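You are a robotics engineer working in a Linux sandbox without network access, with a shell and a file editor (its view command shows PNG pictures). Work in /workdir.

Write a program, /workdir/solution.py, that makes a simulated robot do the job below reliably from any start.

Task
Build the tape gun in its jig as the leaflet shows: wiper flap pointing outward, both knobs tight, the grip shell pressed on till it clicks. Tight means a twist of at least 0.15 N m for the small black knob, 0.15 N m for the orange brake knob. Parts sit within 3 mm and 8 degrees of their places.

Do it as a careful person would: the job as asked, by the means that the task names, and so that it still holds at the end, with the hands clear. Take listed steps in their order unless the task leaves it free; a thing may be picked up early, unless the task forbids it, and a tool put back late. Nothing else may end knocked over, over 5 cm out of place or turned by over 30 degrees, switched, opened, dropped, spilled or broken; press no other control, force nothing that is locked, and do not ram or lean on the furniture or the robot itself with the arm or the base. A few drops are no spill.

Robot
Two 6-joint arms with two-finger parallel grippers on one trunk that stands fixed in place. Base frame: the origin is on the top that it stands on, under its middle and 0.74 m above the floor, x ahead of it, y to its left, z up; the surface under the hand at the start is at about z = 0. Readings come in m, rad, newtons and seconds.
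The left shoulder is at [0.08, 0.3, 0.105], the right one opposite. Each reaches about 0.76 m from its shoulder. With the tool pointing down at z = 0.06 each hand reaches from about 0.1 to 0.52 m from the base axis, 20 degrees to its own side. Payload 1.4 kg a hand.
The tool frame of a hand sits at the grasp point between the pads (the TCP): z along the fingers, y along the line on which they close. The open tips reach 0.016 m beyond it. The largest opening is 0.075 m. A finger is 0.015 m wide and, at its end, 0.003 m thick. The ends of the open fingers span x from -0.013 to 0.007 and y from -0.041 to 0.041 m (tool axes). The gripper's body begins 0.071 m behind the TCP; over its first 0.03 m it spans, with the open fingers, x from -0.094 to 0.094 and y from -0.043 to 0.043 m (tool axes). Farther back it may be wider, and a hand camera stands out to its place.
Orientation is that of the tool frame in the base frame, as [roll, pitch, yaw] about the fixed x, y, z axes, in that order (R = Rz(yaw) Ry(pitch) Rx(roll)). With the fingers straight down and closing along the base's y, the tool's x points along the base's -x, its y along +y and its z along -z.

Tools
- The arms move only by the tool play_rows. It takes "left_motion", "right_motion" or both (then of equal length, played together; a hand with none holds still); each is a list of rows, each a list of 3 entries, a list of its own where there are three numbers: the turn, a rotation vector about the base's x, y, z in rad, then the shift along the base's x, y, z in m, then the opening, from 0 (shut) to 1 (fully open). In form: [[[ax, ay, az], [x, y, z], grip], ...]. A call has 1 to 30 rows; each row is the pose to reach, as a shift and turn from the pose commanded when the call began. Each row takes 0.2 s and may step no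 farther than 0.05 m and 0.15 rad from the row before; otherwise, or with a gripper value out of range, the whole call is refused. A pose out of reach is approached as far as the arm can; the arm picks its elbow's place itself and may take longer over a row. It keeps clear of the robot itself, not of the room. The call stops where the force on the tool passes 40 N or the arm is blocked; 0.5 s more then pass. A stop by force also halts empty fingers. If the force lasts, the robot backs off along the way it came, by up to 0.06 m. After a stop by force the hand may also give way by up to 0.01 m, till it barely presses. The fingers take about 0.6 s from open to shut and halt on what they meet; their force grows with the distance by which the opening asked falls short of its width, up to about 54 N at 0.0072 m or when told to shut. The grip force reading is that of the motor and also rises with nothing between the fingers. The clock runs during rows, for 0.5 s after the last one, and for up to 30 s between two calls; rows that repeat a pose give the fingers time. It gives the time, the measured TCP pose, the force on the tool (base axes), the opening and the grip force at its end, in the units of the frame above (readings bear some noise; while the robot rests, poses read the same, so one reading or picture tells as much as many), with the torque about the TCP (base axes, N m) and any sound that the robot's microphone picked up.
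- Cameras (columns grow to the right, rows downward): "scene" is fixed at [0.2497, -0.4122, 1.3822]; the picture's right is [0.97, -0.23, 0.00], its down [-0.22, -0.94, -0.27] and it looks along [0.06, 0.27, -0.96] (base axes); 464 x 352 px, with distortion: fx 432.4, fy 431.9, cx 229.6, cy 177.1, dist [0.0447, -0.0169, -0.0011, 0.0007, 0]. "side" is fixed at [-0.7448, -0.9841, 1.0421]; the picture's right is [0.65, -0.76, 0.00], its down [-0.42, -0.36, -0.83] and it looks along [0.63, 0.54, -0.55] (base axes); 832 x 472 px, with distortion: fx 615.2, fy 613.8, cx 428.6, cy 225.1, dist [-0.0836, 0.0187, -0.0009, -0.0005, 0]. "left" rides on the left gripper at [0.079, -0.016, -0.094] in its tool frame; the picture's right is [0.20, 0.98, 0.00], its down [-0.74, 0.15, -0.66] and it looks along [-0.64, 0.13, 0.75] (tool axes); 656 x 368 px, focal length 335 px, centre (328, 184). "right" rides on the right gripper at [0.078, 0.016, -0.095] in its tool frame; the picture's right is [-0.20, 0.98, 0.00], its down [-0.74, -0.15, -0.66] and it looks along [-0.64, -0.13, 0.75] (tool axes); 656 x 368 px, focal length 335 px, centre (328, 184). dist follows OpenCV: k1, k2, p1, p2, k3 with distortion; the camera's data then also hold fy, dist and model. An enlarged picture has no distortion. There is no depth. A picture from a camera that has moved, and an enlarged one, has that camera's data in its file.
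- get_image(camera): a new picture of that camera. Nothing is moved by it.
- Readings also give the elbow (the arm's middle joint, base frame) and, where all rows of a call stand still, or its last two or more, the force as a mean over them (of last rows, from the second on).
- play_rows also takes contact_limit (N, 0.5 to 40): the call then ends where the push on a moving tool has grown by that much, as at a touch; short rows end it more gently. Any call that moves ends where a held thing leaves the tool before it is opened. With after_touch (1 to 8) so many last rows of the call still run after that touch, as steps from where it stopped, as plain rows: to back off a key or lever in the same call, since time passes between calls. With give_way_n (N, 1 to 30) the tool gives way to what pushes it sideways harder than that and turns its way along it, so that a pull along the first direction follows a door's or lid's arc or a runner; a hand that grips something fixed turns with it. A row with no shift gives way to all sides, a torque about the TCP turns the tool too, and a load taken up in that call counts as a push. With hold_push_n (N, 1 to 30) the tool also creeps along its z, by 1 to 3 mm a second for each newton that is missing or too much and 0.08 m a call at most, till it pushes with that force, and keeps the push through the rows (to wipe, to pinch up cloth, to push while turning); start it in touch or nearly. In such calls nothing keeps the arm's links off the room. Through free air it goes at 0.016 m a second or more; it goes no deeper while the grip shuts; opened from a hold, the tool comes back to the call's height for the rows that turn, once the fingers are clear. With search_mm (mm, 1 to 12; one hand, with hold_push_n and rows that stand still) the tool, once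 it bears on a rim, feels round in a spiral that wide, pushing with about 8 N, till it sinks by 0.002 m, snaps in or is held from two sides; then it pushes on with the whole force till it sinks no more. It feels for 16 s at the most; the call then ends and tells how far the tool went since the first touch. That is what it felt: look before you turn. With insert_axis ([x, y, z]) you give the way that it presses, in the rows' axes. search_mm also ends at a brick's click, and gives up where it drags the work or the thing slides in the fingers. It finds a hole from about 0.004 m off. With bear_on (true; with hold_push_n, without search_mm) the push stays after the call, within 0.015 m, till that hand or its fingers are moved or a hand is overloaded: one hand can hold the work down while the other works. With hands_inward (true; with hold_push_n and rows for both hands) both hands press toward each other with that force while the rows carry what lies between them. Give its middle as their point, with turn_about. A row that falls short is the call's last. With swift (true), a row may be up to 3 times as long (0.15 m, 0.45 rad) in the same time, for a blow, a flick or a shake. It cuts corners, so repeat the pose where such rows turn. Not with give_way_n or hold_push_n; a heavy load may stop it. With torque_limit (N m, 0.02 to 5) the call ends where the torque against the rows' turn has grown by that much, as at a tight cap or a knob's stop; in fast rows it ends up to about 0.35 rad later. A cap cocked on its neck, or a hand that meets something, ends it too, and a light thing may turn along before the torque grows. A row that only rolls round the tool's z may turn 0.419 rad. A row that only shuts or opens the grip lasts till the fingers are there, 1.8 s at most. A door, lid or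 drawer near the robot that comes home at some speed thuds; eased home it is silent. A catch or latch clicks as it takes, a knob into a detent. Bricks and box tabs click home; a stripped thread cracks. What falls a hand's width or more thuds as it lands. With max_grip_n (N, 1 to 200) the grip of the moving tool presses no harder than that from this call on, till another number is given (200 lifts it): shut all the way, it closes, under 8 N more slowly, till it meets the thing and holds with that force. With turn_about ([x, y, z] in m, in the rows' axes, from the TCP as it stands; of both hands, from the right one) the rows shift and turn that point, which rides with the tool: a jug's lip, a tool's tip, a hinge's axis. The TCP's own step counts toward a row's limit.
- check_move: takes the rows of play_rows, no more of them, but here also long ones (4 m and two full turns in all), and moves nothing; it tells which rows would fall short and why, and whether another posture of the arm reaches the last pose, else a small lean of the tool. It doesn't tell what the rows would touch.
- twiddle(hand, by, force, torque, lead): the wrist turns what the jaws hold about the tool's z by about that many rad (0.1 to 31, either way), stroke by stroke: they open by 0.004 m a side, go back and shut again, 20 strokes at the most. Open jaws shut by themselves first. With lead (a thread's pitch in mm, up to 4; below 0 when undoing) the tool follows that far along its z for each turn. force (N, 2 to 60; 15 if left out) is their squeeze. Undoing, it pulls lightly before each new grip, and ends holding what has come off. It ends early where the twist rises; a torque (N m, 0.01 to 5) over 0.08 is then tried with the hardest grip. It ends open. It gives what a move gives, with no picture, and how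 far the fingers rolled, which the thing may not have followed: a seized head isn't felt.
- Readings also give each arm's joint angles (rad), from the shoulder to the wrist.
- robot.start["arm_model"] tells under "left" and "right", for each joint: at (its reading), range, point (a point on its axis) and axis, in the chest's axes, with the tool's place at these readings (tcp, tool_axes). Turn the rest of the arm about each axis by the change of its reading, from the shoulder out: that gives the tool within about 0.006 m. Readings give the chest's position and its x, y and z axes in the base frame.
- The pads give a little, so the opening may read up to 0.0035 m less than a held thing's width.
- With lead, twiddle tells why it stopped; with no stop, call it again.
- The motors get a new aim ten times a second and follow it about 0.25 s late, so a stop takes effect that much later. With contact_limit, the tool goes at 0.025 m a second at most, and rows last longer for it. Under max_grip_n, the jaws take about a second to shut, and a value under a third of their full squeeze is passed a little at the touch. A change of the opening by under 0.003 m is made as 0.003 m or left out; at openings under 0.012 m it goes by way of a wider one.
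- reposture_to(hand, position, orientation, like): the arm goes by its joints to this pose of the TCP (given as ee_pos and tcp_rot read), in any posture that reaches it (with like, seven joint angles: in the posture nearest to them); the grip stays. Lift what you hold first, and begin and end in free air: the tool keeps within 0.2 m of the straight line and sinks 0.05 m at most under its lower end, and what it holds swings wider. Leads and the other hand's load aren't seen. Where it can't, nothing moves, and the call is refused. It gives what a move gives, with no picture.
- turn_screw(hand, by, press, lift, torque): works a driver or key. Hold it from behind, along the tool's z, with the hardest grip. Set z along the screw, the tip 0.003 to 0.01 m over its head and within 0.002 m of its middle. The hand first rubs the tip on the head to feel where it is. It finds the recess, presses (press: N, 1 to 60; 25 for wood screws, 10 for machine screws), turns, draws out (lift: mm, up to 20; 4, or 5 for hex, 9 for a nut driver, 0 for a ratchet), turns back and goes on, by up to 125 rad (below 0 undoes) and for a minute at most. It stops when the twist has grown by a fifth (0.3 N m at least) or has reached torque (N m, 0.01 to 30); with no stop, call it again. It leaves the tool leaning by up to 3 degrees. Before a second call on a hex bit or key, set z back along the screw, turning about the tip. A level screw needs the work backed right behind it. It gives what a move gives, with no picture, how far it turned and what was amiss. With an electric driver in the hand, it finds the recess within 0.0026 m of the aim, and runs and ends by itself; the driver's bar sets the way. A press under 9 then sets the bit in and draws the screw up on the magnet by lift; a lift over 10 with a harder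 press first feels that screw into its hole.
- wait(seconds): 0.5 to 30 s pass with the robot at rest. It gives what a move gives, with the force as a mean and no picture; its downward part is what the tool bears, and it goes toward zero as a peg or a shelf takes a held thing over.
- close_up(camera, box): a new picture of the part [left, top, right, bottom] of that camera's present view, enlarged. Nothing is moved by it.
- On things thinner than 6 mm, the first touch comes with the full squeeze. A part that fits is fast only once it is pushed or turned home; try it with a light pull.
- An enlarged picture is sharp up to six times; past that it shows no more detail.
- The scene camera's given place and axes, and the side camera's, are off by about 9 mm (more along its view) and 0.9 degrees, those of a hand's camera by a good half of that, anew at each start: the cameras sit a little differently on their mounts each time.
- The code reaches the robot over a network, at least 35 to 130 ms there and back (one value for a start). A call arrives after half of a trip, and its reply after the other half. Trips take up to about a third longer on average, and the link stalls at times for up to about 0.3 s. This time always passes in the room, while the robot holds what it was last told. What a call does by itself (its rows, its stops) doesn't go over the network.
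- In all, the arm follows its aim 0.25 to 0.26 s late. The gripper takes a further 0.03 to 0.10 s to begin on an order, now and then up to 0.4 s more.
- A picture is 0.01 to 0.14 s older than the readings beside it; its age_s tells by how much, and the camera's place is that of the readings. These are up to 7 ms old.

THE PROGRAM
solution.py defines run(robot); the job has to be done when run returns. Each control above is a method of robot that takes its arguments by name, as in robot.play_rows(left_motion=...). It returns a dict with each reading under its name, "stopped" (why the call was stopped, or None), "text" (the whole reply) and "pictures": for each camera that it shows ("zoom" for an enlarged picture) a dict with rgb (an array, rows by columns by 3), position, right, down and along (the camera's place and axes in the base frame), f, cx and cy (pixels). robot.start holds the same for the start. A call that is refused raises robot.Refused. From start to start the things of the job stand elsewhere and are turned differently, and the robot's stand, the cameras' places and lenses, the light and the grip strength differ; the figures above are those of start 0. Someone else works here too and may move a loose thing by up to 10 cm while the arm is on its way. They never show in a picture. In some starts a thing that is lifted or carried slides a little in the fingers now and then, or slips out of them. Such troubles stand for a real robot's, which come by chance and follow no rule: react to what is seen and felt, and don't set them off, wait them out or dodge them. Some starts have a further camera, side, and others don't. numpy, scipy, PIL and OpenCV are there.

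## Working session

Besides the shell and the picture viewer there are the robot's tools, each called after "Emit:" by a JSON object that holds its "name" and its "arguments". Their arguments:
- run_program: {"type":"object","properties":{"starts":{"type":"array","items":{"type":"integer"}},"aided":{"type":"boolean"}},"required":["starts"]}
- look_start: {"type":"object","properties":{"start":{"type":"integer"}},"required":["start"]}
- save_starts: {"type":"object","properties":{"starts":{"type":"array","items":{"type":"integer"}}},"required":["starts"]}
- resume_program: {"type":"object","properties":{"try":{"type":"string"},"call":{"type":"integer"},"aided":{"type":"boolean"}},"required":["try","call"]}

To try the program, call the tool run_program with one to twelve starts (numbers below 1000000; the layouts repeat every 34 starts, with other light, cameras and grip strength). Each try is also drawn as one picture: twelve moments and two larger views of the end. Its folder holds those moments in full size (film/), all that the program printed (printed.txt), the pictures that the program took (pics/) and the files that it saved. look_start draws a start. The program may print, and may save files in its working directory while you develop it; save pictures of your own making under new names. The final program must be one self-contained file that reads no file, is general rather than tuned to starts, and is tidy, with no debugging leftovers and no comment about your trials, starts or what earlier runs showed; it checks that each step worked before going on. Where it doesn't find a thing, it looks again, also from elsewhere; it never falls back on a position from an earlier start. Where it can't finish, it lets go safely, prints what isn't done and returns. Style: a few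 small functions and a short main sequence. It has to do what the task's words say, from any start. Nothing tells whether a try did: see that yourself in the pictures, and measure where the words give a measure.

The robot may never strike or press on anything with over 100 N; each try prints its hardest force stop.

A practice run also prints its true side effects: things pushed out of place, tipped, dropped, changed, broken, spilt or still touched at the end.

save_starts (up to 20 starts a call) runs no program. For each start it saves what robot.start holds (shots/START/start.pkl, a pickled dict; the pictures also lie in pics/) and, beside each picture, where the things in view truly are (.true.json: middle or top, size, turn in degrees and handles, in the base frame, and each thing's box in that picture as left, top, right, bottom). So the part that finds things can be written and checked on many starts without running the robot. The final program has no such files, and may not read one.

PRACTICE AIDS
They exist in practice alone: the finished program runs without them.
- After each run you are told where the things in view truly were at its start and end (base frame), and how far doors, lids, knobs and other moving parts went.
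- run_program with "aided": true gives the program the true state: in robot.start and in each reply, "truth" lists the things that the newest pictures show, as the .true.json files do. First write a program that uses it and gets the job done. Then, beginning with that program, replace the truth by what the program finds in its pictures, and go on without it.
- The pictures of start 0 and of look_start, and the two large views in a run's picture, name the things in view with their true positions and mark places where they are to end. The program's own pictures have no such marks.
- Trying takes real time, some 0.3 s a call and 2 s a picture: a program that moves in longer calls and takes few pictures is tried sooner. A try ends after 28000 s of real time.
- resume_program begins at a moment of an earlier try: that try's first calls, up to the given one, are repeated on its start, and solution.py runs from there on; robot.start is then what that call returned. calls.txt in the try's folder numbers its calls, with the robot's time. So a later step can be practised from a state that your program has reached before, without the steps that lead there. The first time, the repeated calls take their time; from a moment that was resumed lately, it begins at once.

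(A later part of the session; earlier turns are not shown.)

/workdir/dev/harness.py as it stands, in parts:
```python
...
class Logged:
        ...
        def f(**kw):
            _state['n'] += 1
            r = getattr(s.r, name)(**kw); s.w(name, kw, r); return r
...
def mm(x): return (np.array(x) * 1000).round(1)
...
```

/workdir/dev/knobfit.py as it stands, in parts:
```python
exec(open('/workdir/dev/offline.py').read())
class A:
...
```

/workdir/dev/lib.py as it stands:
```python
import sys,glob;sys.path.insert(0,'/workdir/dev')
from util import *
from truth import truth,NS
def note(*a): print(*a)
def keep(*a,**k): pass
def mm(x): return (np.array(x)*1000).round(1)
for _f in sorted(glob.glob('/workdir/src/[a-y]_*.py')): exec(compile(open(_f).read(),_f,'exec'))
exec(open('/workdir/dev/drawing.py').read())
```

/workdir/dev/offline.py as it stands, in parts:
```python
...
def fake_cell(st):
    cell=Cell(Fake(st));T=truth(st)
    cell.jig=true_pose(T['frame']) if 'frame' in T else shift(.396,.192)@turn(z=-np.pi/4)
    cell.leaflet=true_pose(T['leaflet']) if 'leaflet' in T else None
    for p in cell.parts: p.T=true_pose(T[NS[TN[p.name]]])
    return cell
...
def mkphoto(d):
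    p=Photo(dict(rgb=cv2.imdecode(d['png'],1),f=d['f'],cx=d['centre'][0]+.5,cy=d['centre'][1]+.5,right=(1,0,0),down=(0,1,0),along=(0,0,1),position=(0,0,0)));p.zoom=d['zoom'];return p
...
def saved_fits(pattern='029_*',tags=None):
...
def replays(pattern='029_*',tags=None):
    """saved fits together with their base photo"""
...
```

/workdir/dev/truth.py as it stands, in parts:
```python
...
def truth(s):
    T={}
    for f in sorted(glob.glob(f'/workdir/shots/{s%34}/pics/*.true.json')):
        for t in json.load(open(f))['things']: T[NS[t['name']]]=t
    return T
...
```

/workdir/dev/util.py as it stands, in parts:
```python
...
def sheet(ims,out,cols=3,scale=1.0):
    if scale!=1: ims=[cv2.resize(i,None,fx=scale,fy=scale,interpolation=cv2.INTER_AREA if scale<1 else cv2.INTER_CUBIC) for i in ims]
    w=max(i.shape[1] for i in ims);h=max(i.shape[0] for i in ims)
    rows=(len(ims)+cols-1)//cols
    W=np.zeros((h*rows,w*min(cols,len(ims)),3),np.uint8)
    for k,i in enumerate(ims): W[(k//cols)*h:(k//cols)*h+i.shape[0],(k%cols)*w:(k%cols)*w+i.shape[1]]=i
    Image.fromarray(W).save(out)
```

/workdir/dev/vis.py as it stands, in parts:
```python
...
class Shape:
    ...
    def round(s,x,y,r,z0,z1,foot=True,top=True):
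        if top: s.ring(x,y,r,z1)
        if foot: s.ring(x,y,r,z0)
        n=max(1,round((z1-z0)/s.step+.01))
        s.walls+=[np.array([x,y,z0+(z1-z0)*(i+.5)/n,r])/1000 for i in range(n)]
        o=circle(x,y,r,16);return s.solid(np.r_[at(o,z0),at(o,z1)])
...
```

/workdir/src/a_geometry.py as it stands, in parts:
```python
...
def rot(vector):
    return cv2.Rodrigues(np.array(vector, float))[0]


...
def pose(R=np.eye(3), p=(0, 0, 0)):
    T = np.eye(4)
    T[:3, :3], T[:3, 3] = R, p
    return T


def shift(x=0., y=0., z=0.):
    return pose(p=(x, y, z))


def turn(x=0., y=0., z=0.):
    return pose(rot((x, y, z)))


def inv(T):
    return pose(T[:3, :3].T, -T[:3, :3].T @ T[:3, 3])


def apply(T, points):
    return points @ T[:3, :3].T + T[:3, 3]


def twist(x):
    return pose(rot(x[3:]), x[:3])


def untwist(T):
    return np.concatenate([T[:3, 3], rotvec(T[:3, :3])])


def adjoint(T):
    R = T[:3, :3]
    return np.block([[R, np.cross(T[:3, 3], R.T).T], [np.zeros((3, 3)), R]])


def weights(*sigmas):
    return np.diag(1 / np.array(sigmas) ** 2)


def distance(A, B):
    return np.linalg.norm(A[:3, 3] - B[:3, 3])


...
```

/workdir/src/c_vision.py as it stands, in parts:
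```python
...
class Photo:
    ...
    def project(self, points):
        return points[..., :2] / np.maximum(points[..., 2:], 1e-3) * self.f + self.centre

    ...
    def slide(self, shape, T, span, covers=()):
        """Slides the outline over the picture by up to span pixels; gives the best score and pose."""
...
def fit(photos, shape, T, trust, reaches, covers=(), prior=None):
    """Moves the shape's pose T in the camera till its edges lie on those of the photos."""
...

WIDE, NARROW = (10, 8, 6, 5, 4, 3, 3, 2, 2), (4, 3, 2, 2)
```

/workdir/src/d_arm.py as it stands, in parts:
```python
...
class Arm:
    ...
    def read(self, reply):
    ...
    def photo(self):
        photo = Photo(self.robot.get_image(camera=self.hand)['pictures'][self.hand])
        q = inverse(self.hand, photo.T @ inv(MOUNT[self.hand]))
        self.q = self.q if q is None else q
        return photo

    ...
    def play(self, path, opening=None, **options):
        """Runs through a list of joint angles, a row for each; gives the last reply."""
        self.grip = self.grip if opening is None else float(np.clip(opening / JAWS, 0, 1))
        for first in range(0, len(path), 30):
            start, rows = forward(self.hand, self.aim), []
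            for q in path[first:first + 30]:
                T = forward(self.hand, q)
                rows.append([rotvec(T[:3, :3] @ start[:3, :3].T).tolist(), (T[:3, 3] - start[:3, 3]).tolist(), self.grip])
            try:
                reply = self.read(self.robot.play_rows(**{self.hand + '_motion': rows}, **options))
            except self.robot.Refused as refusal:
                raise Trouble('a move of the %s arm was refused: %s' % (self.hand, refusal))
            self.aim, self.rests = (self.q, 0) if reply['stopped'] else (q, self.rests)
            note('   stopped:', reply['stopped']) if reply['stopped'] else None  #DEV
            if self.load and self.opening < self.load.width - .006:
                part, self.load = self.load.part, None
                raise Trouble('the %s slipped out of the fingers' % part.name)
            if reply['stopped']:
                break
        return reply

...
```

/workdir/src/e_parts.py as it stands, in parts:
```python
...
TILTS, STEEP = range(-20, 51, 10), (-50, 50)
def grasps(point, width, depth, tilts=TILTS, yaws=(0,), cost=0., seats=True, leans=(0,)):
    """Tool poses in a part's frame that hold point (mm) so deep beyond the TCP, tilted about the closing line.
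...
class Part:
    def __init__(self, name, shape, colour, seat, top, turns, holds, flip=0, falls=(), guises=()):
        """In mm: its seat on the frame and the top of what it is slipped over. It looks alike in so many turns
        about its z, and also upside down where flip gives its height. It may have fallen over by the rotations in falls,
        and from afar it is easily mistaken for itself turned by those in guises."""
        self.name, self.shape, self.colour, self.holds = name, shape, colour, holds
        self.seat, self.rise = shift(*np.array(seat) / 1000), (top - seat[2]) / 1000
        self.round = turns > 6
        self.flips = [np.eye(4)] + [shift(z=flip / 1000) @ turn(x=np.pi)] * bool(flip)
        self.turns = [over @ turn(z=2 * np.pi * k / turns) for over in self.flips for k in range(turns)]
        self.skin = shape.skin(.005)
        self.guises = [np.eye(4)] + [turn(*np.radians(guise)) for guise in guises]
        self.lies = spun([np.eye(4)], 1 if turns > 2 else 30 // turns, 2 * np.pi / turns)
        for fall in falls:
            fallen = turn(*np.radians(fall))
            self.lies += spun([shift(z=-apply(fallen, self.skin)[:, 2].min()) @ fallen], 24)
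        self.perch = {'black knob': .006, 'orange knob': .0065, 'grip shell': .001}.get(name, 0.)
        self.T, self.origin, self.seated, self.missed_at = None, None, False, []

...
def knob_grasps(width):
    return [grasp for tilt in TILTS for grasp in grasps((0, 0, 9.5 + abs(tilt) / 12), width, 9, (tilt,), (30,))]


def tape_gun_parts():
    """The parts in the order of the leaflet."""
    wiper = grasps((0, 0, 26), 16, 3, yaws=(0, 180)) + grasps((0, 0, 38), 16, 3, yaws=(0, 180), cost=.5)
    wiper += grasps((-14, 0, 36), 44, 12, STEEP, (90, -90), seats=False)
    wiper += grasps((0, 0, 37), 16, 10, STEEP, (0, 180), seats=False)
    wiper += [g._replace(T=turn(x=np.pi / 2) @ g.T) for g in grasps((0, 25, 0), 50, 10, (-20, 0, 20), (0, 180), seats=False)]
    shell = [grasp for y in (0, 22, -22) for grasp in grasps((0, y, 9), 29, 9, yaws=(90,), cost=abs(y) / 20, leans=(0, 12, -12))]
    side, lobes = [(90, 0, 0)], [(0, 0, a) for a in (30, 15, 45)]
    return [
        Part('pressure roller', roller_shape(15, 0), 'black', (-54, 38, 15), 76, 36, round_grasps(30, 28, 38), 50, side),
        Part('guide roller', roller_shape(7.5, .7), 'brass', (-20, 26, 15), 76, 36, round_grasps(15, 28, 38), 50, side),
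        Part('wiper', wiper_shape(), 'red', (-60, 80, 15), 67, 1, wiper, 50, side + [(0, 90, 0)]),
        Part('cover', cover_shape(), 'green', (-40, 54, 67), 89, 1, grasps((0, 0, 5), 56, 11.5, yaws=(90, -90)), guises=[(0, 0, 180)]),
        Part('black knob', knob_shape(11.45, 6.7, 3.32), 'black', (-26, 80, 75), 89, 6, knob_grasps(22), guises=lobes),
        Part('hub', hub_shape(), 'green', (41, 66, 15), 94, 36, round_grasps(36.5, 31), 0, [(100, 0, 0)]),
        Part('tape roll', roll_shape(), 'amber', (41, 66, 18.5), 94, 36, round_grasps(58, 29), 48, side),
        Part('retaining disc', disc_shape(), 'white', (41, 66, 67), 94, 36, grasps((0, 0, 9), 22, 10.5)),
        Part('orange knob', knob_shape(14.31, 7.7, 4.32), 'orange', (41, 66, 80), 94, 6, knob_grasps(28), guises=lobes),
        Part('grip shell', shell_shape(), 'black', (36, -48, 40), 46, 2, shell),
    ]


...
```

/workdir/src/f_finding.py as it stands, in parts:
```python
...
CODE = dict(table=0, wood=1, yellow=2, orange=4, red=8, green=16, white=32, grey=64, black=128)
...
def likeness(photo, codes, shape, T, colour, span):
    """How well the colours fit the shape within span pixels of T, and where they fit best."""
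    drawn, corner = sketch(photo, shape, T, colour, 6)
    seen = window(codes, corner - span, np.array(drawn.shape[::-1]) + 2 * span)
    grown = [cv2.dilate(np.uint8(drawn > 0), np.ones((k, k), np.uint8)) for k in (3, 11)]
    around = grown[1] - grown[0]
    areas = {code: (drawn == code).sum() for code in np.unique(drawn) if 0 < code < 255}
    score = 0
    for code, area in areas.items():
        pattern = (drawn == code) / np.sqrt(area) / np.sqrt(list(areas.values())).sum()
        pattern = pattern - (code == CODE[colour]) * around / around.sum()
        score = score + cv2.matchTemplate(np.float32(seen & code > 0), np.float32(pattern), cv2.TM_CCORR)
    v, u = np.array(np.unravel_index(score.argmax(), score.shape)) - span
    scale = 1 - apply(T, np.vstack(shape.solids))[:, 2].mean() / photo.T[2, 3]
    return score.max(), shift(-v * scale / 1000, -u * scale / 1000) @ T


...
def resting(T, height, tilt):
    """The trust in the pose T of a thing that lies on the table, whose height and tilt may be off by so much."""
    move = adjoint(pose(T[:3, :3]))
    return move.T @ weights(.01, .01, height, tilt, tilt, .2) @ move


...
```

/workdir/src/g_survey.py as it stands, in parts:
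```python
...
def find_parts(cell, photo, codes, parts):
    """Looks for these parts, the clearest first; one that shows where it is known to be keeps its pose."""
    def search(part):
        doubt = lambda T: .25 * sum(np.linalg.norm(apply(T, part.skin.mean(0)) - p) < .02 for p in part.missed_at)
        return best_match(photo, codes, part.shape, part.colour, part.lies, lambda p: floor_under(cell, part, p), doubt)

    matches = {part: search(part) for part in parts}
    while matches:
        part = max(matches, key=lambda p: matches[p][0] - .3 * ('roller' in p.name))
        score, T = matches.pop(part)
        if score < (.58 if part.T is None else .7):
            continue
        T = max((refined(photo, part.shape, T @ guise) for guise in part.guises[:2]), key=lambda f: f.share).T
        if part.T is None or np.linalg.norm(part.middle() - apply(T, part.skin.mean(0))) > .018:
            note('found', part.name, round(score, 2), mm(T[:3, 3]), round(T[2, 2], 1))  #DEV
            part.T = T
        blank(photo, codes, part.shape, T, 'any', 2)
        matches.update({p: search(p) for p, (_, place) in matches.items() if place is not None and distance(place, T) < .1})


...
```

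View /workdir/view/a.png

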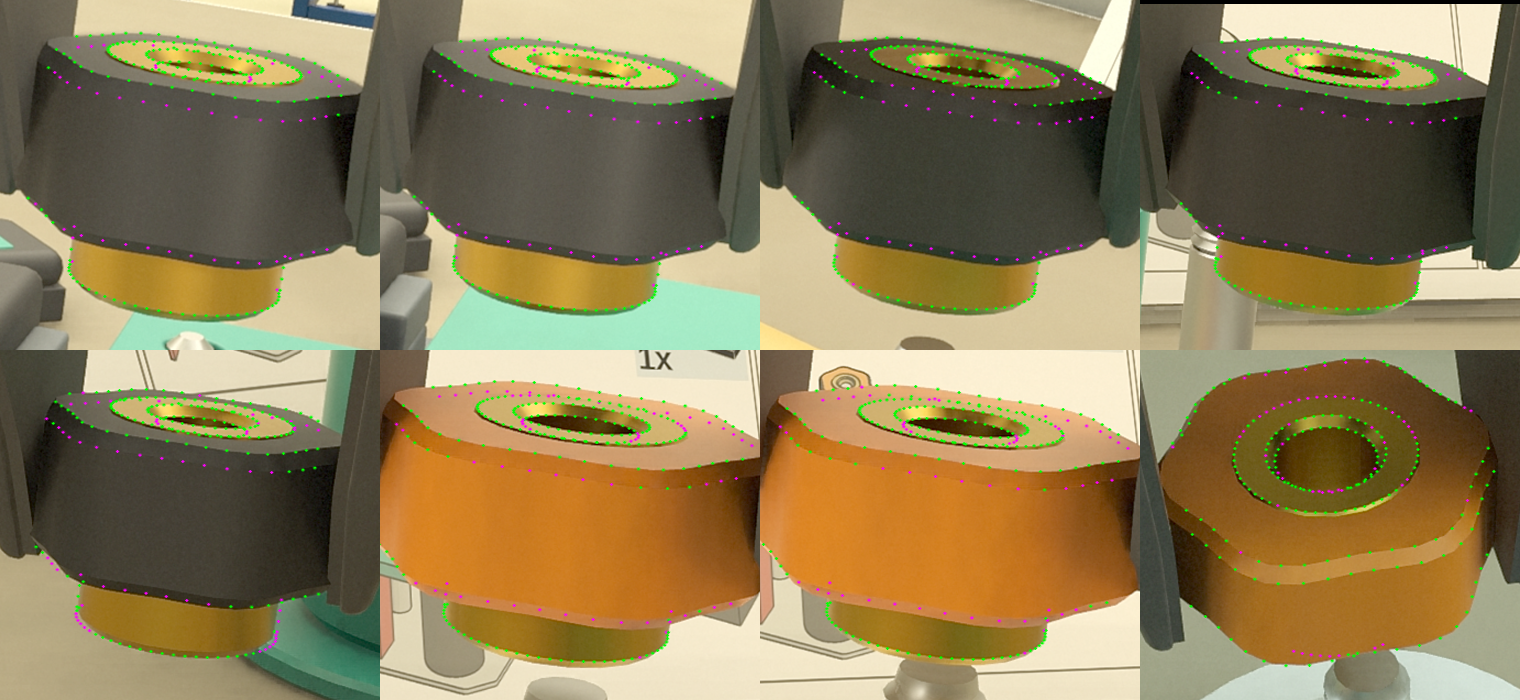

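```bash
cd /workdir && cat > /tmp/e2.py <<'EOF'
import sys;sys.path.insert(0,'dev');from edit import *
cut('src/c_vision.py','WIDE, NARROW',None,'''WIDE, NARROW = (10, 8, 6, 5, 4, 3, 3, 2, 2), (3, 3, 2, 2, 1.5)


def best_fit(fits):
    """The fit that agrees best with the photo, where one with few edges in view counts for less."""
    most = max(found.count for found in fits) + 1
    return max(fits, key=lambda found: found.share * np.sqrt(found.count / most))


def polished(photo, shape, starts, trust, covers):
    """The best fit from these starts, and then from others scattered about it."""
    attempt = lambda T, prior: fit([photo], shape, photo.slide(shape, T, 24, covers)[1], trust, NARROW, covers, prior)
    found, random = best_fit([attempt(T, T) for T in starts]), np.random.default_rng(0)
    prior, spread = found.T, np.linalg.cholesky(np.linalg.inv(trust + weights(*[.002] * 3, *[.05] * 3)))
    for _ in range(16):
        found = best_fit([found, attempt(found.T @ twist(spread @ random.normal(size=6)), prior)])
    return found


''')
EOF
python3 /tmp/e2.py; cat > /tmp/k5.py <<'EOF'
exec(open('/workdir/dev/offline.py').read())
import time
P={p.name:p for p in tape_gun_parts()}
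last=None
for d in replays('029_*'):
    if d['tag']!='held': continue
    if last==(d['id'].split(':')[0],d['part']) and d['share']>.5: continue
    last=(d['id'].split(':')[0],d['part'])
    part=P[d['part']];photo,zoom,covers,view,held=d['photo'],d['zoomed'],d['covers'],d['view'],d['held']
    move=adjoint(held);trust = move.T @ weights(.003, .001, .003, .01, .06, .01) @ move + weights(9, 9, 9, 9, 9, .001 if part.round else 9)
    t=time.time()
    swung=[view @ turn(y=a) @ held for a in (0, .15, -.15, .3, -.3, .5, -.5)]
    rough=[fit([photo], part.shape, photo.slide(part.shape, T, 45, covers)[1], trust, WIDE[2:], covers, T) for T in swung]
    found=polished(zoom,part.shape,[view@held]+[f.T for f in rough],trust,covers)
    x=untwist(inv(view) @ found.T @ inv(held))
    print(d['id'],d['part'],'%.2f -> %.2f n %d'%(d['share'],found.share,found.count),mm(x).round().astype(int),mm(d['kw']['d']).round().astype(int),'%.1fs'%(time.time()-t),flush=True)
EOF
python3 /tmp/k5.py
```

```text
68:22 pressure roller 0.72 -> 0.71 n 172 [-2  0  0  2 33 -1] [-2  0  0  0 34  0] 0.4s
68:31 guide roller 0.77 -> 0.76 n 128 [ 1  0  0 -2  2  0] [ 0  0  1 -2  3  0] 0.4s
68:42 wiper 0.82 -> 0.82 n 368 [-1  0  0  1 -5 -3] [-1  0  0  1 -5 -2] 0.5s
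68:51 cover 0.95 -> 0.96 n 350 [-1  0 -1 -1  0  4] [-1  0 -1  0 -1  4] 0.5s
68:60 black knob 0.58 -> 0.74 n 250 [ 1  0  1  0 10  0] [2 0 0 0 3 0] 0.4s
68:77 hub 0.77 -> 0.76 n 448 [ 0  0 -1  4  4 -1] [ 0  0  0  4  4 -1] 0.6s
68:88 tape roll 0.87 -> 0.87 n 541 [ 0  0  0 -5  0  1] [ 0  0  0 -5  0  1] 0.6s
68:95 retaining disc 0.79 -> 0.81 n 255 [ 0  0  0 -5  0 -1] [ 0  0  0 -4  0 -1] 0.5s
68:104 orange knob 0.68 -> 0.76 n 269 [ 0  0  0  1 10  0] [0 0 0 1 3 0] 0.4s
68:114 grip shell 0.81 -> 0.81 n 530 [ 0  0 -1 -3  2  1] [ 0  0 -1 -3  2  1] 0.5s
73:22 pressure roller 0.80 -> 0.80 n 165 [ 1  0 -1 -8  1  2] [ 1  0  0 -7  2  1] 0.4s
73:29 guide roller 0.75 -> 0.78 n 124 [ 1  0 -1 -4 -4  1] [ 1  0  0 -2  2  0] 0.4s
73:38 wiper 0.83 -> 0.83 n 183 [-2  0  0 -6 16 -2] [-2  0  0 -5 17 -2] 0.4s
73:51 cover 0.91 -> 0.92 n 342 [-1  0  0 -9 -3 -4] [-1  0  0 -8 -2 -4] 0.5s
73:62 black knob 0.51 -> 0.76 n 247 [ 0  0 -1  1 12 -1] [  3  -1  -4  -2 -27   1] 0.5s
73:64 black knob 0.49 -> 0.76 n 247 [-3  1  4  2 40 -2] [ 0  0 -1 -2  2  0] 0.4s
73:66 black knob 0.50 -> 0.76 n 247 [-3  1  4  4 39 -2] [0 0 0 0 1 0] 0.4s
73:74 black knob 0.49 -> 0.70 n 248 [-2  1  3  5 44 -5] [ 0  0  0 -1  3 -2] 0.5s
73:82 hub 0.69 -> 0.71 n 466 [ 0  0  0  2  5 -1] [ 0  0  0  3  6 -1] 0.7s
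73:89 tape roll 0.71 -> 0.74 n 528 [ 1  0  0 -1  7  1] [ 1  0  0 -2  9  1] 0.6s
73:95 retaining disc 0.74 -> 0.71 n 241 [-1  0  1 -3 -4 -1] [-1  0  1 -3 -8 -1] 0.5s
73:102 orange knob 0.79 -> 0.82 n 244 [ 1  0  0  2  9 -3] [ 1  0  0  2 -1 -2] 0.5s
73:112 grip shell 0.82 -> 0.82 n 520 [ 1  0  0 -8 -2  6] [ 1  0  0 -6 -2  5] 0.5s
74:21 pressure roller 0.79 -> 0.78 n 152 [ 1  0 -1  3 -2  0] [ 1  0 -1  3 -2  0] 0.4s
74:28 guide roller 0.78 -> 0.80 n 146 [ 0 -1  1 -8 14  5] [ 0 -1  1 -8 17  4] 0.4s
74:37 wiper 0.88 -> 0.87 n 282 [ 0  0  0  4  0 -6] [ 0  0  0  4 -1 -6] 0.4s
74:46 cover 0.88 -> 0.82 n 343 [ 0  0 -1  2  0  1] [ 0  0 -1  3  0  1] 0.6s
74:53 black knob 0.54 -> 0.78 n 240 [-2  0 -1  2  4 -3] [  1  -1  -5   0 -35  -1] 0.5s
74:73 hub 0.65 -> 0.66 n 453 [ 0  0 -1  0 -2  0] [ 0  0 -1  0 -1  0] 0.7s
74:89 tape roll 0.84 -> 0.85 n 537 [ 0  0  0 -1 -5  0] [ 0  0  0 -1 -5  0] 0.6s
74:96 retaining disc 0.78 -> 0.77 n 233 [-1  0  0 -1 -3  0] [-1  0 -1 -2 -2  0] 0.5s
74:103 orange knob 0.47 -> 0.71 n 272 [ 0  0  0  1  2 -1] [  1   0  -2  -4 -32  -2] 0.5s
74:105 orange knob 0.48 -> 0.72 n 272 [-1  0  2  5 33 -2] [ 1  0 -1 -4  2 -1] 0.5s
74:107 orange knob 0.49 -> 0.67 n 278 [-1  0  1  3 39 -4] [ 0  0  0  0  2 -2] 0.5s
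74:109 orange knob 0.49 -> 0.69 n 273 [-2  1  3  5 34 -3] [ 0  0  0 -2  1 -2] 0.5s
74:113 orange knob 0.50 -> 0.69 n 273 [-2  1  3  5 31 -2] [ 0  0  0  0 -1  1] 0.5s
74:115 orange knob 0.50 -> 0.67 n 278 [-1  0  1  3 43 -3] [ 0  0  0 -2  5 -3] 0.4s
74:117 orange knob 0.50 -> 0.68 n 278 [-1  0  1  3 37 -2] [ 0  0  0 -2  0 -2] 0.5s
74:119 orange knob 0.49 -> 0.70 n 274 [-2  1  3  5 32 -2] [ 0  0  0 -2  0 -1] 0.5s
74:121 orange knob 0.48 -> 0.66 n 278 [ 0  0  1  4 45 -3] [ 0  0  0 -2  6 -2] 0.5s
74:123 orange knob 0.48 -> 0.70 n 274 [-2  1  3  6 33 -2] [ 0  0  0 -1  0  0] 0.5s
80:20 pressure roller 0.72 -> 0.72 n 205 [ 1  0  1  1 73 -1] [ 1  0  2  2 72 -2] 0.4s
80:32 guide roller 0.78 -> 0.84 n 124 [  1   0   3   0 -83   0] [  1   0   3   0 -76  -1] 0.4s
80:45 wiper 0.79 -> 0.80 n 403 [  2   0   0   1  -5 -12] [  2   0   0   2  -4 -12] 0.5s
80:52 cover 0.86 -> 0.83 n 349 [ 0  0  0  2  2 -2] [ 1  0  0  2  2 -2] 0.5s
80:59 black knob 0.74 -> 0.76 n 204 [ 0  0 -1  1 12 -2] [ 0  0  0 -2 -3 -2] 0.4s
80:69 hub 0.77 -> 0.79 n 450 [ -1   0   3   0 -17   0] [ -1   0   3   0 -16   0] 0.6s
80:77 tape roll 0.87 -> 0.86 n 535 [-1  0  0 -1  1  0] [-1  0  0 -1  2  0] 0.6s
80:88 retaining disc 0.80 -> 0.83 n 246 [ 0  0  0 -2  2  0] [ 0  0  0 -3  3  0] 0.5s
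80:95 orange knob 0.73 -> 0.72 n 259 [0 0 0 1 1 0] [ 0  0  1  2 -2 -1] 0.5s
```

```bash
cd /workdir && grep -H "travel lack" runs/029_*/log.txt | sed 's/runs.029_//; s/.log.txt//' | tr -s ' ' | tr '\n' ';' | cut -c1-1500; echo; head -30 runs/029_start81/log.txt | cut -c1-160; grep -o '"text": "[^"]*out of reach[^"]*' runs/029_start81/log.jsonl | head -2 | cut -c1-500
```

```text
start73:[242] travel lack 1;start73:[331] travel lack 4;start74:[71] travel lack 1;start74:[303] travel lack 2;start74:[493] travel lack 10;start81:[43] travel lack 206;

[4] mount left 0.92 [-0.5  0.2 -5.1  5.9  3.5  1.8]
[8] mount right 0.92 [-0.6  1.3 12.7 -8.3  3.8  9.9]
[18] jig 0.81
[18] leaflet 427
[18] found hub 0.99 [391.7 164.7  -0. ] 1.0
[18] found retaining disc 0.99 [ 299.1 -233.8    0. ] 1.0
[18] found orange knob 0.96 [505.6 -26.5  -0. ] 1.0
[18] found cover 0.92 [410.1 239.2  15. ] 1.0
[18] found wiper 0.89 [232.3 229.6   7.9] 0.0
[18] found grip shell 0.75 [ 427.2 -177.9    0. ] 1.0
[18] found black knob 0.75 [465.8  41.5   0. ] 1.0
[18] found guide roller 1.0 [436.3 305.7  -0. ] 1.0
[18] found pressure roller 0.97 [200.3 -40.9  -0. ] 1.0
[30] found tape roll 0.58 [201.8 -44.1   0. ] 1.0
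[33]    fit 1 jig share 0.80 n 974 d [-2.4 -2.8  4. ]
[35]    fit 2 jig share 0.80 n 1026 d [ 1.8  1.5 -0.9]
[37]    fit 3 jig share 0.79 n 1008 d [-0.3 -0.6  1.1]
[39]    fit 4 jig share 0.72 n 917 d [ 0.1 -0.1 -0.9]
[41]    fit 5 jig share 0.79 n 972 d [-1.  -0.7  0.8]
[43]    fit 6 jig share 0.78 n 880 d [ 0.3  0.1 -0. ]
[43]    travel lack 206
"text": "time_s: 57.2\nleft_ee_pos: [0.0886, 0.0434, 0.1725]\nleft_tcp_rot: [-2.958, 0.545, -3.07]\nleft_force: [0.4, 2.0, -0.4]\nleft_moment: [0.0, 0.01, 0.05]\nleft_opening: 0.075\nleft_grasp_force: 0.0\nleft_joint angles: [1.66, -0.176, 0.0, 1.813, 1.388, 2.131, 1.646]\nleft_elbow: [0.062, 0.3261, 0.3649]\nleft hand out of reach, approached as far as the arm can: row 6 (row 6: the arm would meet the robot's body; short by 0.018 m and 0.052 rad)\nright_ee_pos: [0.0895, -0.5425, 0.207]\nright_t
"text": "time_s: 60.6\nleft_ee_pos: [0.1362, 0.1741, 0.1902]\nleft_tcp_rot: [3.007, 0.133, 1.826]\nleft_force: [-0.6, -1.0, -0.2]\nleft_moment: [-0.02, -0.01, 0.0]\nleft_opening: 0.075\nleft_grasp_force: 0.0\nleft_joint angles: [1.196, -0.407, 0.0, 1.873, 1.527, 1.689, -0.119]\nleft_elbow: [0.0289, 0.3778, 0.348]\nleft hand out of reach, approached as far as the arm can: row 14 (row 14: joint 4 at its end (1 is at the shoulder); short by 0.005 m and 0.035 rad)\nright_ee_pos: [0.0895, -0.5424, 0.
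```

```bash
cd /workdir && grep -h "fit [0-9]* [a-z ]* share" runs/029_*/log.txt | grep -v "jig\|held" | sed 's/  */ /g; s/\[ /[/g' | awk '{$1="";$2="";$3="";print}' | sort | cut -c1-90 | awk 'NR%1==0' | column -c 200 | head -70
```

```text
bash: column: command not found
```

```bash
cd /workdir && cat > /tmp/k6.py <<'EOF'
exec(open('/workdir/dev/offline.py').read())
import time,collections
P={p.name:p for p in tape_gun_parts()};rng=np.random.default_rng(1)
R=collections.defaultdict(list)
def measure(part,photo,zoom,covers,expected,up):
    near=pose(up)
    trust = resting(near, .004, .03) + weights(9, 9, 9, 9, 9, .001 if part.round else 9)
    starts = [expected @ guise for guise in part.guises]
    rough = [fit([photo], part.shape, photo.slide(part.shape, T, 36, covers)[1], trust, WIDE[2:], covers) for T in starts]
    T=best_fit(rough).T
    if zoom is None:
        uv = np.clip(photo.project(apply(T,part.skin)), 0, photo.size - 1)
        return best_fit(rough)
    return polished(zoom,part.shape,[f.T for f in rough]+[expected],trust,covers)
for d in replays('029_*'):
    if d['tag']=='held': continue
    part=P[d['part']];z=np.array(d['kw']['z']);up=np.eye(3) if z[2]>.9 else rot((np.pi/2,0,0))
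    exp=shift(*rng.normal(size=3)*.003)@d['T']
    f=measure(part,d['photo'],d['zoomed'],d['covers'],exp,up)
    R[part.name].append('%.2f>%.2f(%.1f)'%(d['share'],f.share,1000*distance(f.T,d['T'])))
    other=P[list(P)[rng.integers(10)]]
    if other is not part and not('knob' in other.name and 'knob' in part.name):
        R['neg '+other.name].append('%.2f/%d'%measure(other,d['photo'],d['zoomed'],d['covers'],exp,up)[2:])
for k in sorted(R): print(k,*R[k])
EOF
python3 /tmp/k6.py
```

```text
black knob 0.74>0.74(0.5) 0.69>0.76(0.6) 0.77>0.72(0.9) 0.68>0.74(0.1) 0.65>0.75(0.2) 0.67>0.74(0.4) 0.79>0.74(1.0) 0.64>0.73(0.5) 0.67>0.74(0.5) 0.79>0.73(0.2) 0.76>0.73(0.1) 0.72>0.70(0.8) 0.77>0.83(1.0) 0.76>0.84(1.1) 0.76>0.70(0.7)
cover 0.93>0.93(0.0) 0.90>0.93(0.1) 0.83>0.65(5.9) 0.93>0.93(0.1) 0.87>0.88(0.1) 0.90>0.91(0.2) 0.89>0.91(0.0) 0.93>0.93(0.1) 0.91>0.93(0.1)
grip shell 0.92>0.90(0.9) 0.65>0.88(0.3) 0.92>0.92(0.1) 0.86>0.84(0.2) 0.75>0.82(11.2)
guide roller 0.86>0.88(0.2) 0.69>0.70(0.2) 0.82>0.87(0.4) 0.55>0.73(2.6) 0.81>0.85(0.4) 0.68>0.68(0.3) 0.68>0.76(2.8) 0.77>0.80(0.5) 0.73>0.81(2.8) 0.73>0.77(1.2) 0.71>0.80(1.3) 0.62>0.83(3.9) 0.82>0.86(0.2) 0.78>0.79(0.3)
hub 0.07>0.14(10.4) 0.81>0.82(0.0) 0.75>0.76(0.0) 0.82>0.82(0.0) 0.71>0.68(0.1) 0.73>0.72(0.0) 0.43>0.61(2.5) 0.70>0.68(0.1) 0.69>0.69(0.1) 0.80>0.81(0.1) 0.72>0.75(0.1)
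neg black knob 0.20/253 0.25/231 0.21/234 0.06/14 0.24/256 0.14/211 0.50/276 0.45/193 0.67/283 0.36/219 0.39/235 0.05/245 0.17/257
neg cover 0.16/394 0.28/95 0.08/286 0.21/171 0.26/167 0.23/264 0.62/135 0.17/96 0.30/317 0.25/345 0.14/478 0.09/141
neg grip shell 0.11/514 0.22/575 0.20/545 0.38/397 0.13/384 0.21/307 0.58/473 0.06/543 0.17/461 0.17/253
neg guide roller 0.30/240 0.34/50 0.25/174 0.30/204 0.27/241 0.26/96 0.38/84
neg hub 0.39/579 0.34/224 0.17/576 0.16/303 0.29/146 0.47/492 0.26/209 0.21/322 0.29/142 0.16/546 0.20/259
neg orange knob 0.28/255 0.26/258 0.10/22 0.19/258 0.25/239 0.21/276 0.61/307 0.57/21
neg pressure roller 0.12/235 0.26/267 0.28/100 0.43/94 0.74/228 0.19/221 0.30/271
neg retaining disc 0.41/23 0.16/348 0.24/253 0.32/348 0.26/348
neg tape roll 0.34/68 0.30/588 0.33/380 0.14/181 0.15/419 0.15/580 0.17/562 0.13/84 0.23/565 0.22/449 0.13/521 0.20/84
neg wiper 0.28/518 0.49/251 0.42/494 0.47/499 0.27/285 0.23/444 0.22/436
orange knob 0.84>0.86(0.3) 0.80>0.84(0.3) 0.78>0.85(0.5) 0.79>0.88(0.1) 0.76>0.86(0.6) 0.71>0.78(0.9) 0.74>0.72(0.2) 0.85>0.92(0.2) 0.46>0.77(0.5) 0.81>0.81(0.4) 0.86>0.82(0.6) 0.83>0.90(0.4)
pressure roller 0.92>0.91(0.3) 0.76>0.81(0.9) 0.85>0.84(0.3) 0.84>0.85(0.3) 0.90>0.89(0.2) 0.83>0.84(0.3) 0.89>0.89(0.2) 0.70>0.69(0.1) 0.88>0.85(0.5)
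retaining disc 0.78>0.81(0.1) 0.69>0.75(0.1) 0.79>0.79(0.1) 0.65>0.61(0.1) 0.78>0.80(0.1) 0.70>0.74(0.4) 0.76>0.80(0.0) 0.70>0.74(0.2)
tape roll 0.78>0.79(0.0) 0.88>0.88(0.1) 0.78>0.83(0.0) 0.60>0.69(0.4) 0.68>0.72(0.1) 0.85>0.87(0.1) 0.02>0.02(27.5) 0.89>0.89(0.0) 0.85>0.84(0.0)
wiper 0.85>0.89(0.1) 0.87>0.86(0.1) 0.90>0.92(0.3) 0.85>0.88(0.0) 0.88>0.88(0.1) 0.82>0.84(0.1) 0.85>0.84(0.3) 0.85>0.87(0.0) 0.81>0.84(0.3) 0.81>0.80(0.2)
```

```bash
cd /workdir && cat > /tmp/e3.py <<'EOF'
import sys;sys.path.insert(0,'dev');from edit import *
# arm
sub('src/d_arm.py','''            self.aim, self.rests = (self.q, 0) if reply['stopped'] else (q, self.rests)
''','''            if 'out of reach' in reply['text']:
                reply['stopped'] = reply['stopped'] or 'out of reach'
            self.aim, self.rests = (self.q, 0) if reply['stopped'] else (q, self.rests)
''')
# parts
sub('src/e_parts.py','''        and from afar it is easily mistaken for itself turned by those in guises."""''','''        and it is easily mistaken for itself moved by one of guises."""''')
sub('src/e_parts.py','''[np.eye(4)] + [turn(*np.radians(guise)) for guise in guises]''','''[np.eye(4), *guises]''')
sub('src/e_parts.py','''    return [grasp for tilt in TILTS for grasp in grasps((0, 0, 9.5 + abs(tilt) / 12), width, 9, (tilt,), (30,))]''',
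'''    return [grasp for tilt in TILTS for grasp in grasps((0, 0, 9.5 + abs(tilt) / 12), width, 9, (tilt,), (30,), max(0, tilt - 20) / 30)]''')
sub('src/e_parts.py','''    side, lobes = [(90, 0, 0)], [(0, 0, a) for a in (30, 15, 45)]
''','''    side, lobes = [(90, 0, 0)], [turn(z=np.radians(a)) for a in (30, 15, 45)]
    leaning = [turn(x=.17), turn(x=-.17), turn(z=.2), turn(z=-.2)]
    either_way = [turn(z=np.pi)] + leaning + [turn(z=np.pi) @ lean for lean in leaning]
''')
sub('src/e_parts.py','''side + [(0, 90, 0)]),''','''side + [(0, 90, 0)], leaning[::-1]),''')
sub('src/e_parts.py','''guises=[(0, 0, 180)]''','''guises=either_way''')
sub('src/e_parts.py',"""'amber', (41, 66, 18.5)""","""'brass', (41, 66, 18.5)""")
sub('src/e_parts.py','''46, 2, shell),''','''46, 2, shell, guises=[shift(y=.012), shift(y=-.012)]),''')
# finder
sub('src/f_finding.py','''    score = 0
    for code, area''','''    score = -.5 * cv2.matchTemplate(np.float32(seen & (255 - CODE[colour]) > 0), np.float32(around / around.sum()), cv2.TM_CCORR)
    for code, area''')
sub('src/g_survey.py','''        matches.update({p: search(p) for p, (_, place) in matches.items() if place is not None and distance(place, T) < .1})''',
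'''        matches.update({p: search(p) for p, (_, place) in matches.items()
                        if CODE[p.colour] & CODE[part.colour] or place is not None and distance(place, T) < .1})''')
sub('src/g_survey.py','for guise in part.guises[:2]), key','for guise in part.guises[:3]), key')
EOF
python3 /tmp/e3.py; python3 dev/t.py runs/025* runs/029* 2>&1 | cut -c1-260
```

```text
35 0.93 422 [ 3.  4. -0.] 7 2 s | 0.94 1; 1.00 2; 0.91 1; 0.90 2; 0.85 1; 0.97 1; 1.00 3; 0.95 1; 0.95 1; 0.74 3; left: []
36 0.96 423 None 10 2 s | 0.92 2; 0.99 1; 0.89 1; 0.90 1; 0.81 1; 0.97 1; 0.74 2; 0.99 1; 0.90 1; 0.88 2; left: []
38 0.93 423 [ 3.  0. -0.] 8 2 s | 0.95 0; 1.00 1; 0.87 0; 0.89 1; 0.82 1; 0.99 0; 0.79 1; 0.92 1; 0.93 0; 0.91 1; left: []
40 0.91 428 [ 6.  0. -5.] 6 2 s | 0.93 2; 0.97 3; 0.82 2; 0.89 4; 0.74 2; 0.99 2; 0.96 4; 0.98 2; 0.85 2; 0.92 5; left: []
47 0.84 426 [ 5. -1. -8.] 4 2 s | 0.94 0; 0.99 2; 0.90 2 wiper 12°; 0.91 1; 0.83 1; 0.98 1; 0.94 1; 0.96 2; 0.92 2; 0.75 1; left: []
51 0.90 421 [2. 1. 8.] 6 2 s | 0.88 2; 1.00 2; 0.92 3; 0.90 2; 0.78 3; 0.96 2; 0.98 1; 0.96 1; 0.97 3; 0.87 1; left: []
52 0.95 423 None 8 2 s | pressure roller MISSING; 0.98 2; 0.89 1; 0.90 2; 0.76 0; 0.97 1; 1.00 1; 0.99 1; 0.95 0; 0.79 3; left: []
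54 0.87 425 [ 2. -3.  5.] 9 2 s | 0.90 1; 0.99 2; 0.70 0; 0.91 2; 0.80 1; 0.96 2; 0.99 2; 0.95 2; 0.95 1; 0.86 1; left: []
62 0.92 424 [ 3. -1. -5.] 7 2 s | 0.93 1; 0.99 1; 0.94 0; 0.91 1; 0.84 1; 0.98 2; 0.99 2; 0.98 1; 0.91 1; 0.88 1; left: [('pressure ', 0.39)]
67 0.79 426 None 8 3 s | 0.96 2; 0.98 1; 0.96 2; 0.93 1; 0.72 0; 0.96 3; 0.96 4; 0.94 4; 0.92 3; 0.82 2; left: []
68 0.88 414 [-1.  2.  5.] 2 4 s | 0.89 6; 1.00 5; 0.92 5; 0.92 2; 0.85 2; 0.94 5; 0.98 4; 0.93 7; 0.97 6; 0.82 2; left: [('pressure ', 0.37), ('black kno', 0.36)]
73 0.82 432 [ 8. -1. -5.] 7 3 s | 0.97 2; 0.97 4; 0.97 5; 0.89 3; 0.78 4; 0.98 4; 0.96 5; 1.00 5; 0.85 1; 0.88 4; left: []
74 0.91 415 [-0.  4.  0.] 8 3 s | 0.88 4; 0.99 4; 0.86 2; 0.89 3; 0.74 4; 0.95 4; 0.99 4; 0.96 4; 0.91 2; 0.89 3; left: []
80 0.89 320 [-0.  9.  3.] 8 2 s | 0.90 8; 1.00 9; 0.90 7; 0.89 3; 0.89 6; 0.97 7; 0.99 6; 0.94 8; 0.94 5; 0.88 8; left: []
81 0.80 427 [ 6.  1. -8.] 5 2 s | 0.91 1; 1.00 3; 0.88 2 wiper 11°; 0.91 2; 0.75 1; 0.98 1; 0.92 2; 0.99 2; 0.91 2; 0.75 1; left: []
85 0.87 428 [5. 2. 8.] 7 2 s | 0.95 2; 0.98 3; 0.96 2; 0.89 2; 0.85 4; 0.99 3; 0.99 4; 0.98 3; 0.91 4; 0.88 1; left: []
```

```bash
cd /workdir && for r in 68 73 74 80; do grep -h "placed\|tight after" runs/029_start$r/log.txt | sed 's/  */ /g; s/\[ /[/g' | cut -d' ' -f2- | cut -c1-90 | tr '\n' ';' ; echo; done; grep -h "  in \|down " runs/029_start68/log.txt | sed 's/  */ /g; s/\[ /[/g' | cut -c1-80 | tr '\n' ';'
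```

```text
placed [2.1 -1.4 18.5] true [0. 0. 0.] yaw -168.0 tilt 0;placed [0.8 -0. 8. ] true [0. 0. 0.] yaw -3.0 tilt 0;placed [0.5 0.7 10.2] true [0. 1. 0.] yaw 0.0 tilt 0;placed [0.6 -0.2 5.8] true [-1. 0. -0.] yaw 0.0 tilt 0;placed [0.4 0.5 10.1] true [0. 0. 6.] yaw -30.0 tilt 0;tight after 38.7 [0.3 0. 224.2] true [0. 0. 0.] yaw -43.0 tilt 0;placed [1.3 0.6 2.9] true [-1. -1. 0.] yaw 16.0 tilt 0;placed [0.9 0.2 4.5] true [0. -1. -0.5] yaw -134.0 tilt 0;placed [0.6 0.8 4.2] true [1. 0. -0.5] yaw 23.0 tilt 0;placed [0.1 0.7 7.7] true [0. 0. 7.] yaw 30.0 tilt 0;tight after 38.5 [0.7 -0.7 191.2] true [0. 0. -0.] yaw 19.0 tilt 0;placed [0.3 -0.3 30.5] true [1. 0. 1.] yaw -180.0 tilt 0;
placed [1. -1.6 10.2] true [0. 1. 0.] yaw -8.0 tilt 0;placed [0.9 -1.3 65.8] true [0. -1. 0.] yaw 109.0 tilt 0;placed [0.6 0.5 7.9] true [0. 0. 0.] yaw 0.0 tilt 0;placed [0.8 -0.3 9.4] true [0. 1. -0.] yaw 0.0 tilt 0;placed [0.2 0.4 13.4] true [0. 0. 6.] yaw 150.0 tilt 0;tight after 38.5 [0.6 -0.6 283.1] true [0. 0. 0.] yaw 134.0 tilt 0;placed [1.1 -0.6 2.8] true [1. -1. 0.] yaw -26.0 tilt 0;placed [1.1 -0.5 14.3] true [0. 1. -0.5] yaw 175.0 tilt 0;placed [0.6 0.4 11. ] true [-1. 0. -0.5] yaw 61.0 tilt 0;placed [0.8 0.3 8.5] true [0. 0. 7.] yaw 90.0 tilt 0;tight after 38.5 [0.3 -0.9 180.9] true [0. 0. -0.] yaw 80.0 tilt 0;placed [0.6 0.5 24.1] true [0. 0. 1.] yaw -180.0 tilt 0;
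placed [0.6 -1.3 6.9] true [-1. 0. 0.] yaw 51.0 tilt 0;placed [0.8 1.1 10.9] true [0. -0. 0.] yaw -130.0 tilt 0;placed [0.3 0.4 29.5] true [-1.9 25.5 25. ] yaw 2.0 tilt 180;placed [1.1 -0.2 13.9] true [0. 1. -0.] yaw -1.0 tilt 0;placed [0.5 0.2 9.1] true [0. 0. 6.] yaw 90.0 tilt 0;tight after 38.7 [0.3 0. 222.6] true [0. 0. 0.] yaw 77.0 tilt 0;placed [0.5 0.2 4.3] true [0. 1. 0.] yaw -64.0 tilt 0;placed [1.5 -0.2 5. ] true [-1. 1. -0.5] yaw -137.0 tilt 0;placed [0.4 0.4 13.6] true [-1. 1. -0.5] yaw 163.0 tilt 0;
placed [3. -0.3 20.4] true [-0.4 -0.5 0. ] yaw -28.0 tilt 0;placed [0.3 -1. 4.3] true [-0.5 0.2 0. ] yaw -43.0 tilt 0;placed [0.5 -0.2 17.5] true [-1. 0.4 0. ] yaw -46.0 tilt 0;placed [0.4 -0.2 7.8] true [-1. -0.3 -0. ] yaw -45.0 tilt 0;placed [0.7 -0.3 5.4] true [-0.2 -0.1 6. ] yaw 105.0 tilt 0;tight after 38.7 [0.2 -0.1 204.8] true [-0.2 -0.1 0. ] yaw 93.0 tilt 0;placed [0.8 -0.9 1.1] true [0. 0.5 0. ] yaw -150.0 tilt 0;placed [0.9 -0.7 1.1] true [-1.4 0.5 -0.5] yaw 74.0 tilt 0;placed [0.6 0. 2.4] true [0. 0.5 -0.5] yaw 11.0 tilt 0;placed [0.2 0.2 7. ] true [0. 0.5 7. ] yaw 165.0 tilt 0;tight after 38.5 [0.2 -0.7 225.9] true [0. 0.5 -0. ] yaw 152.0 tilt 0;
[94] in [0.2 0.4 52.8] [-0.8 0.6 -0.3];[95] down 0 [0.5 -0.2 38.3] [-0.2 0.1 0.3];[96] down 0 [1. -0.3 24. ] [-0.9 0.7 -0.2];[97] down 0 [-0.2 -1.4 11.7] [1. -0.9 0.3];[98] down 0 [-0.2 -2.1 9.2] [1.3 -1.6 1. ];[99] down 0.0045 [0.6 -1.3 3.1] [0.7 -1.8 0. ];[100] down 0 [1. -0.8 -0.4] [2.7 -4.3 2.6];[142] in [0.6 0.8 52. ] [-0.6 0.4 -0.8];[143] down 0 [-0.4 0.2 35. ] [0.8 -0.2 -1. ];[144] down 0 [-0.5 0.2 18.7] [0.1 0.1 -0.5];[145] down 0 [0.1 -0.1 3.2] [-0.6 -1.1 -0.8];[146] down 0 [-0.5 -0.1 -1.1] [0.2 0.1 2.8];[183] in [0.3 0.2 43.8] [0.6 0.5 -0.3];[184] down 0 [-0.2 0.5 26.8] [-1.8 3.6 -1.3];[185] down 0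 [0.5 0.1 11.6] [-0.8 1. -0.8];[186] down 0 [0.9 -0. -0.1] [-0.1 -0.4 1.3];[224] in [-0.5 0.5 12.2] [0.3 -0.2 -1.1];[225] down 0 [-0.4 0.8 -0.7] [0.8 -0.3 0. ];[263] in [4.9 -6. 12.7] [1.2 -0.6 0.6];[270] in [-0.2 1.1 6.2] [0.5 -0.2 1.5];[409] in [-0.3 0.4 69.2] [1.4 1. 0.4];[410] down 0 [-0.5 1.1 53. ] [-2.3 -1.8 -2.2];[411] down 0 [0. -0.2 36.5] [-1.4 -1.2 -2. ];[412] down 0 [-0.1 0.9 19.8] [0.2 -0.2 -0.6];[413] down 0 [-0.5 0.4 2.7] [0.4 -1. -1.4];[414] down 0 [0.3 0.5 0.3] [0.2 -0.2 2.8];[448] in [-0.2 -1.1 65.6] [0.2 1.1 -0.9];[449] down 0 [-0.4 -0.5 50.7] [0.1 -0.9 -1.4];[450] down 0 [0.1 0.3 34.4] [-0.2 -0.3 -1. ];[451] down 0 [0.1 -0.4 20. ] [-0.4 -1.2 -0.7];[452] down 0 [-0.4 -0.5 4.9] [-0.8 -0.5 0. ];[453] down 0 [0.5 0.2 -0.5] [1.8 1.6 2. ];[490] in [-0. 0.1 17.9] [-0.1 0.4 -1. ];[491] down 0 [0.5 1. 3.6] [-2. -0.9 -0.5];[492] down 0 [0.6 1.1 0.2] [0. 0.5 1.8];[527] in [0.1 -0.4 6.4] [-0.6 0.9 -1.1];[643] in [1.1 1.3 1.4] [2.1 1. 3. ];
```

```bash
cd /workdir && cat > /tmp/k7.py <<'EOF'
exec(open('/workdir/dev/offline.py').read())
ims=[]
for d in saved_fits('029_*',['wiper']):
    print(d['id'],d['tag'],end='; ')
    if d['id'] in sys.argv[1:]:
        im=np.ascontiguousarray(mkphoto(d).rgb[::-1,::-1][:,90:570]);cv2.putText(im,d['id'],(4,16),0,.5,(255,255,0),1);ims.append(im)
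sheet(ims,'/workdir/view/a.png',3)
for st in 6,13,16,20: print(st,truth(st)['wiper'],mm(apply(inv(fake_cell(st).jig),np.array(truth(st)['wiper']['centre']))))
EOF
python3 /tmp/k7.py 74:36 74:37 74:38 74:39 74:44 68:41 68:42 68:47 73:38
```

```text
68:41 wiper; 68:42 held; 68:44 held; 68:46 held; 68:49 wiper; 73:37 wiper; 73:38 held; 73:39 wiper; 73:40 held; 73:42 held; 73:44 held; 73:46 held; 73:49 wiper; 74:36 wiper; 74:37 held; 74:38 wiper; 74:39 held; 74:41 held; 74:44 wiper; 80:44 wiper; 80:45 held; 80:47 held; 80:50 wiper; 6 {'name': 'tape wiper', 'centre': [0.264, -0.03, 0.008], 'size': [0.044, 0.016, 0.05], 'yaw': 162.0, 'tilt': 90, 'foot_top_z': [0.0, 0.016], 'box': [502, 230, 528, 250]} [-80. 154.   8.]
13 {'name': 'tape wiper', 'centre': [0.25, 0.253, 0.009], 'size': [0.044, 0.016, 0.05], 'yaw': -178.0, 'tilt': 90, 'foot_top_z': [0.0, 0.018], 'box': [485, 187, 515, 209]} [-94. 237.   9.]
16 {'name': 'tape wiper', 'centre': [0.317, 0.016, 0.011], 'size': [0.044, 0.016, 0.05], 'yaw': 23.0, 'tilt': 90, 'foot_top_z': [0.0, 0.021], 'box': [516, 293, 558, 325]} [-27. 150.  11.]
20 {'name': 'tape wiper', 'centre': [0.277, 0.366, 0.033], 'size': [0.044, 0.016, 0.05], 'yaw': -84.0, 'tilt': 0, 'foot_top_z': [0.008, 0.058], 'box': [395, 278, 405, 297]} [-67. 250.  33.]
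```

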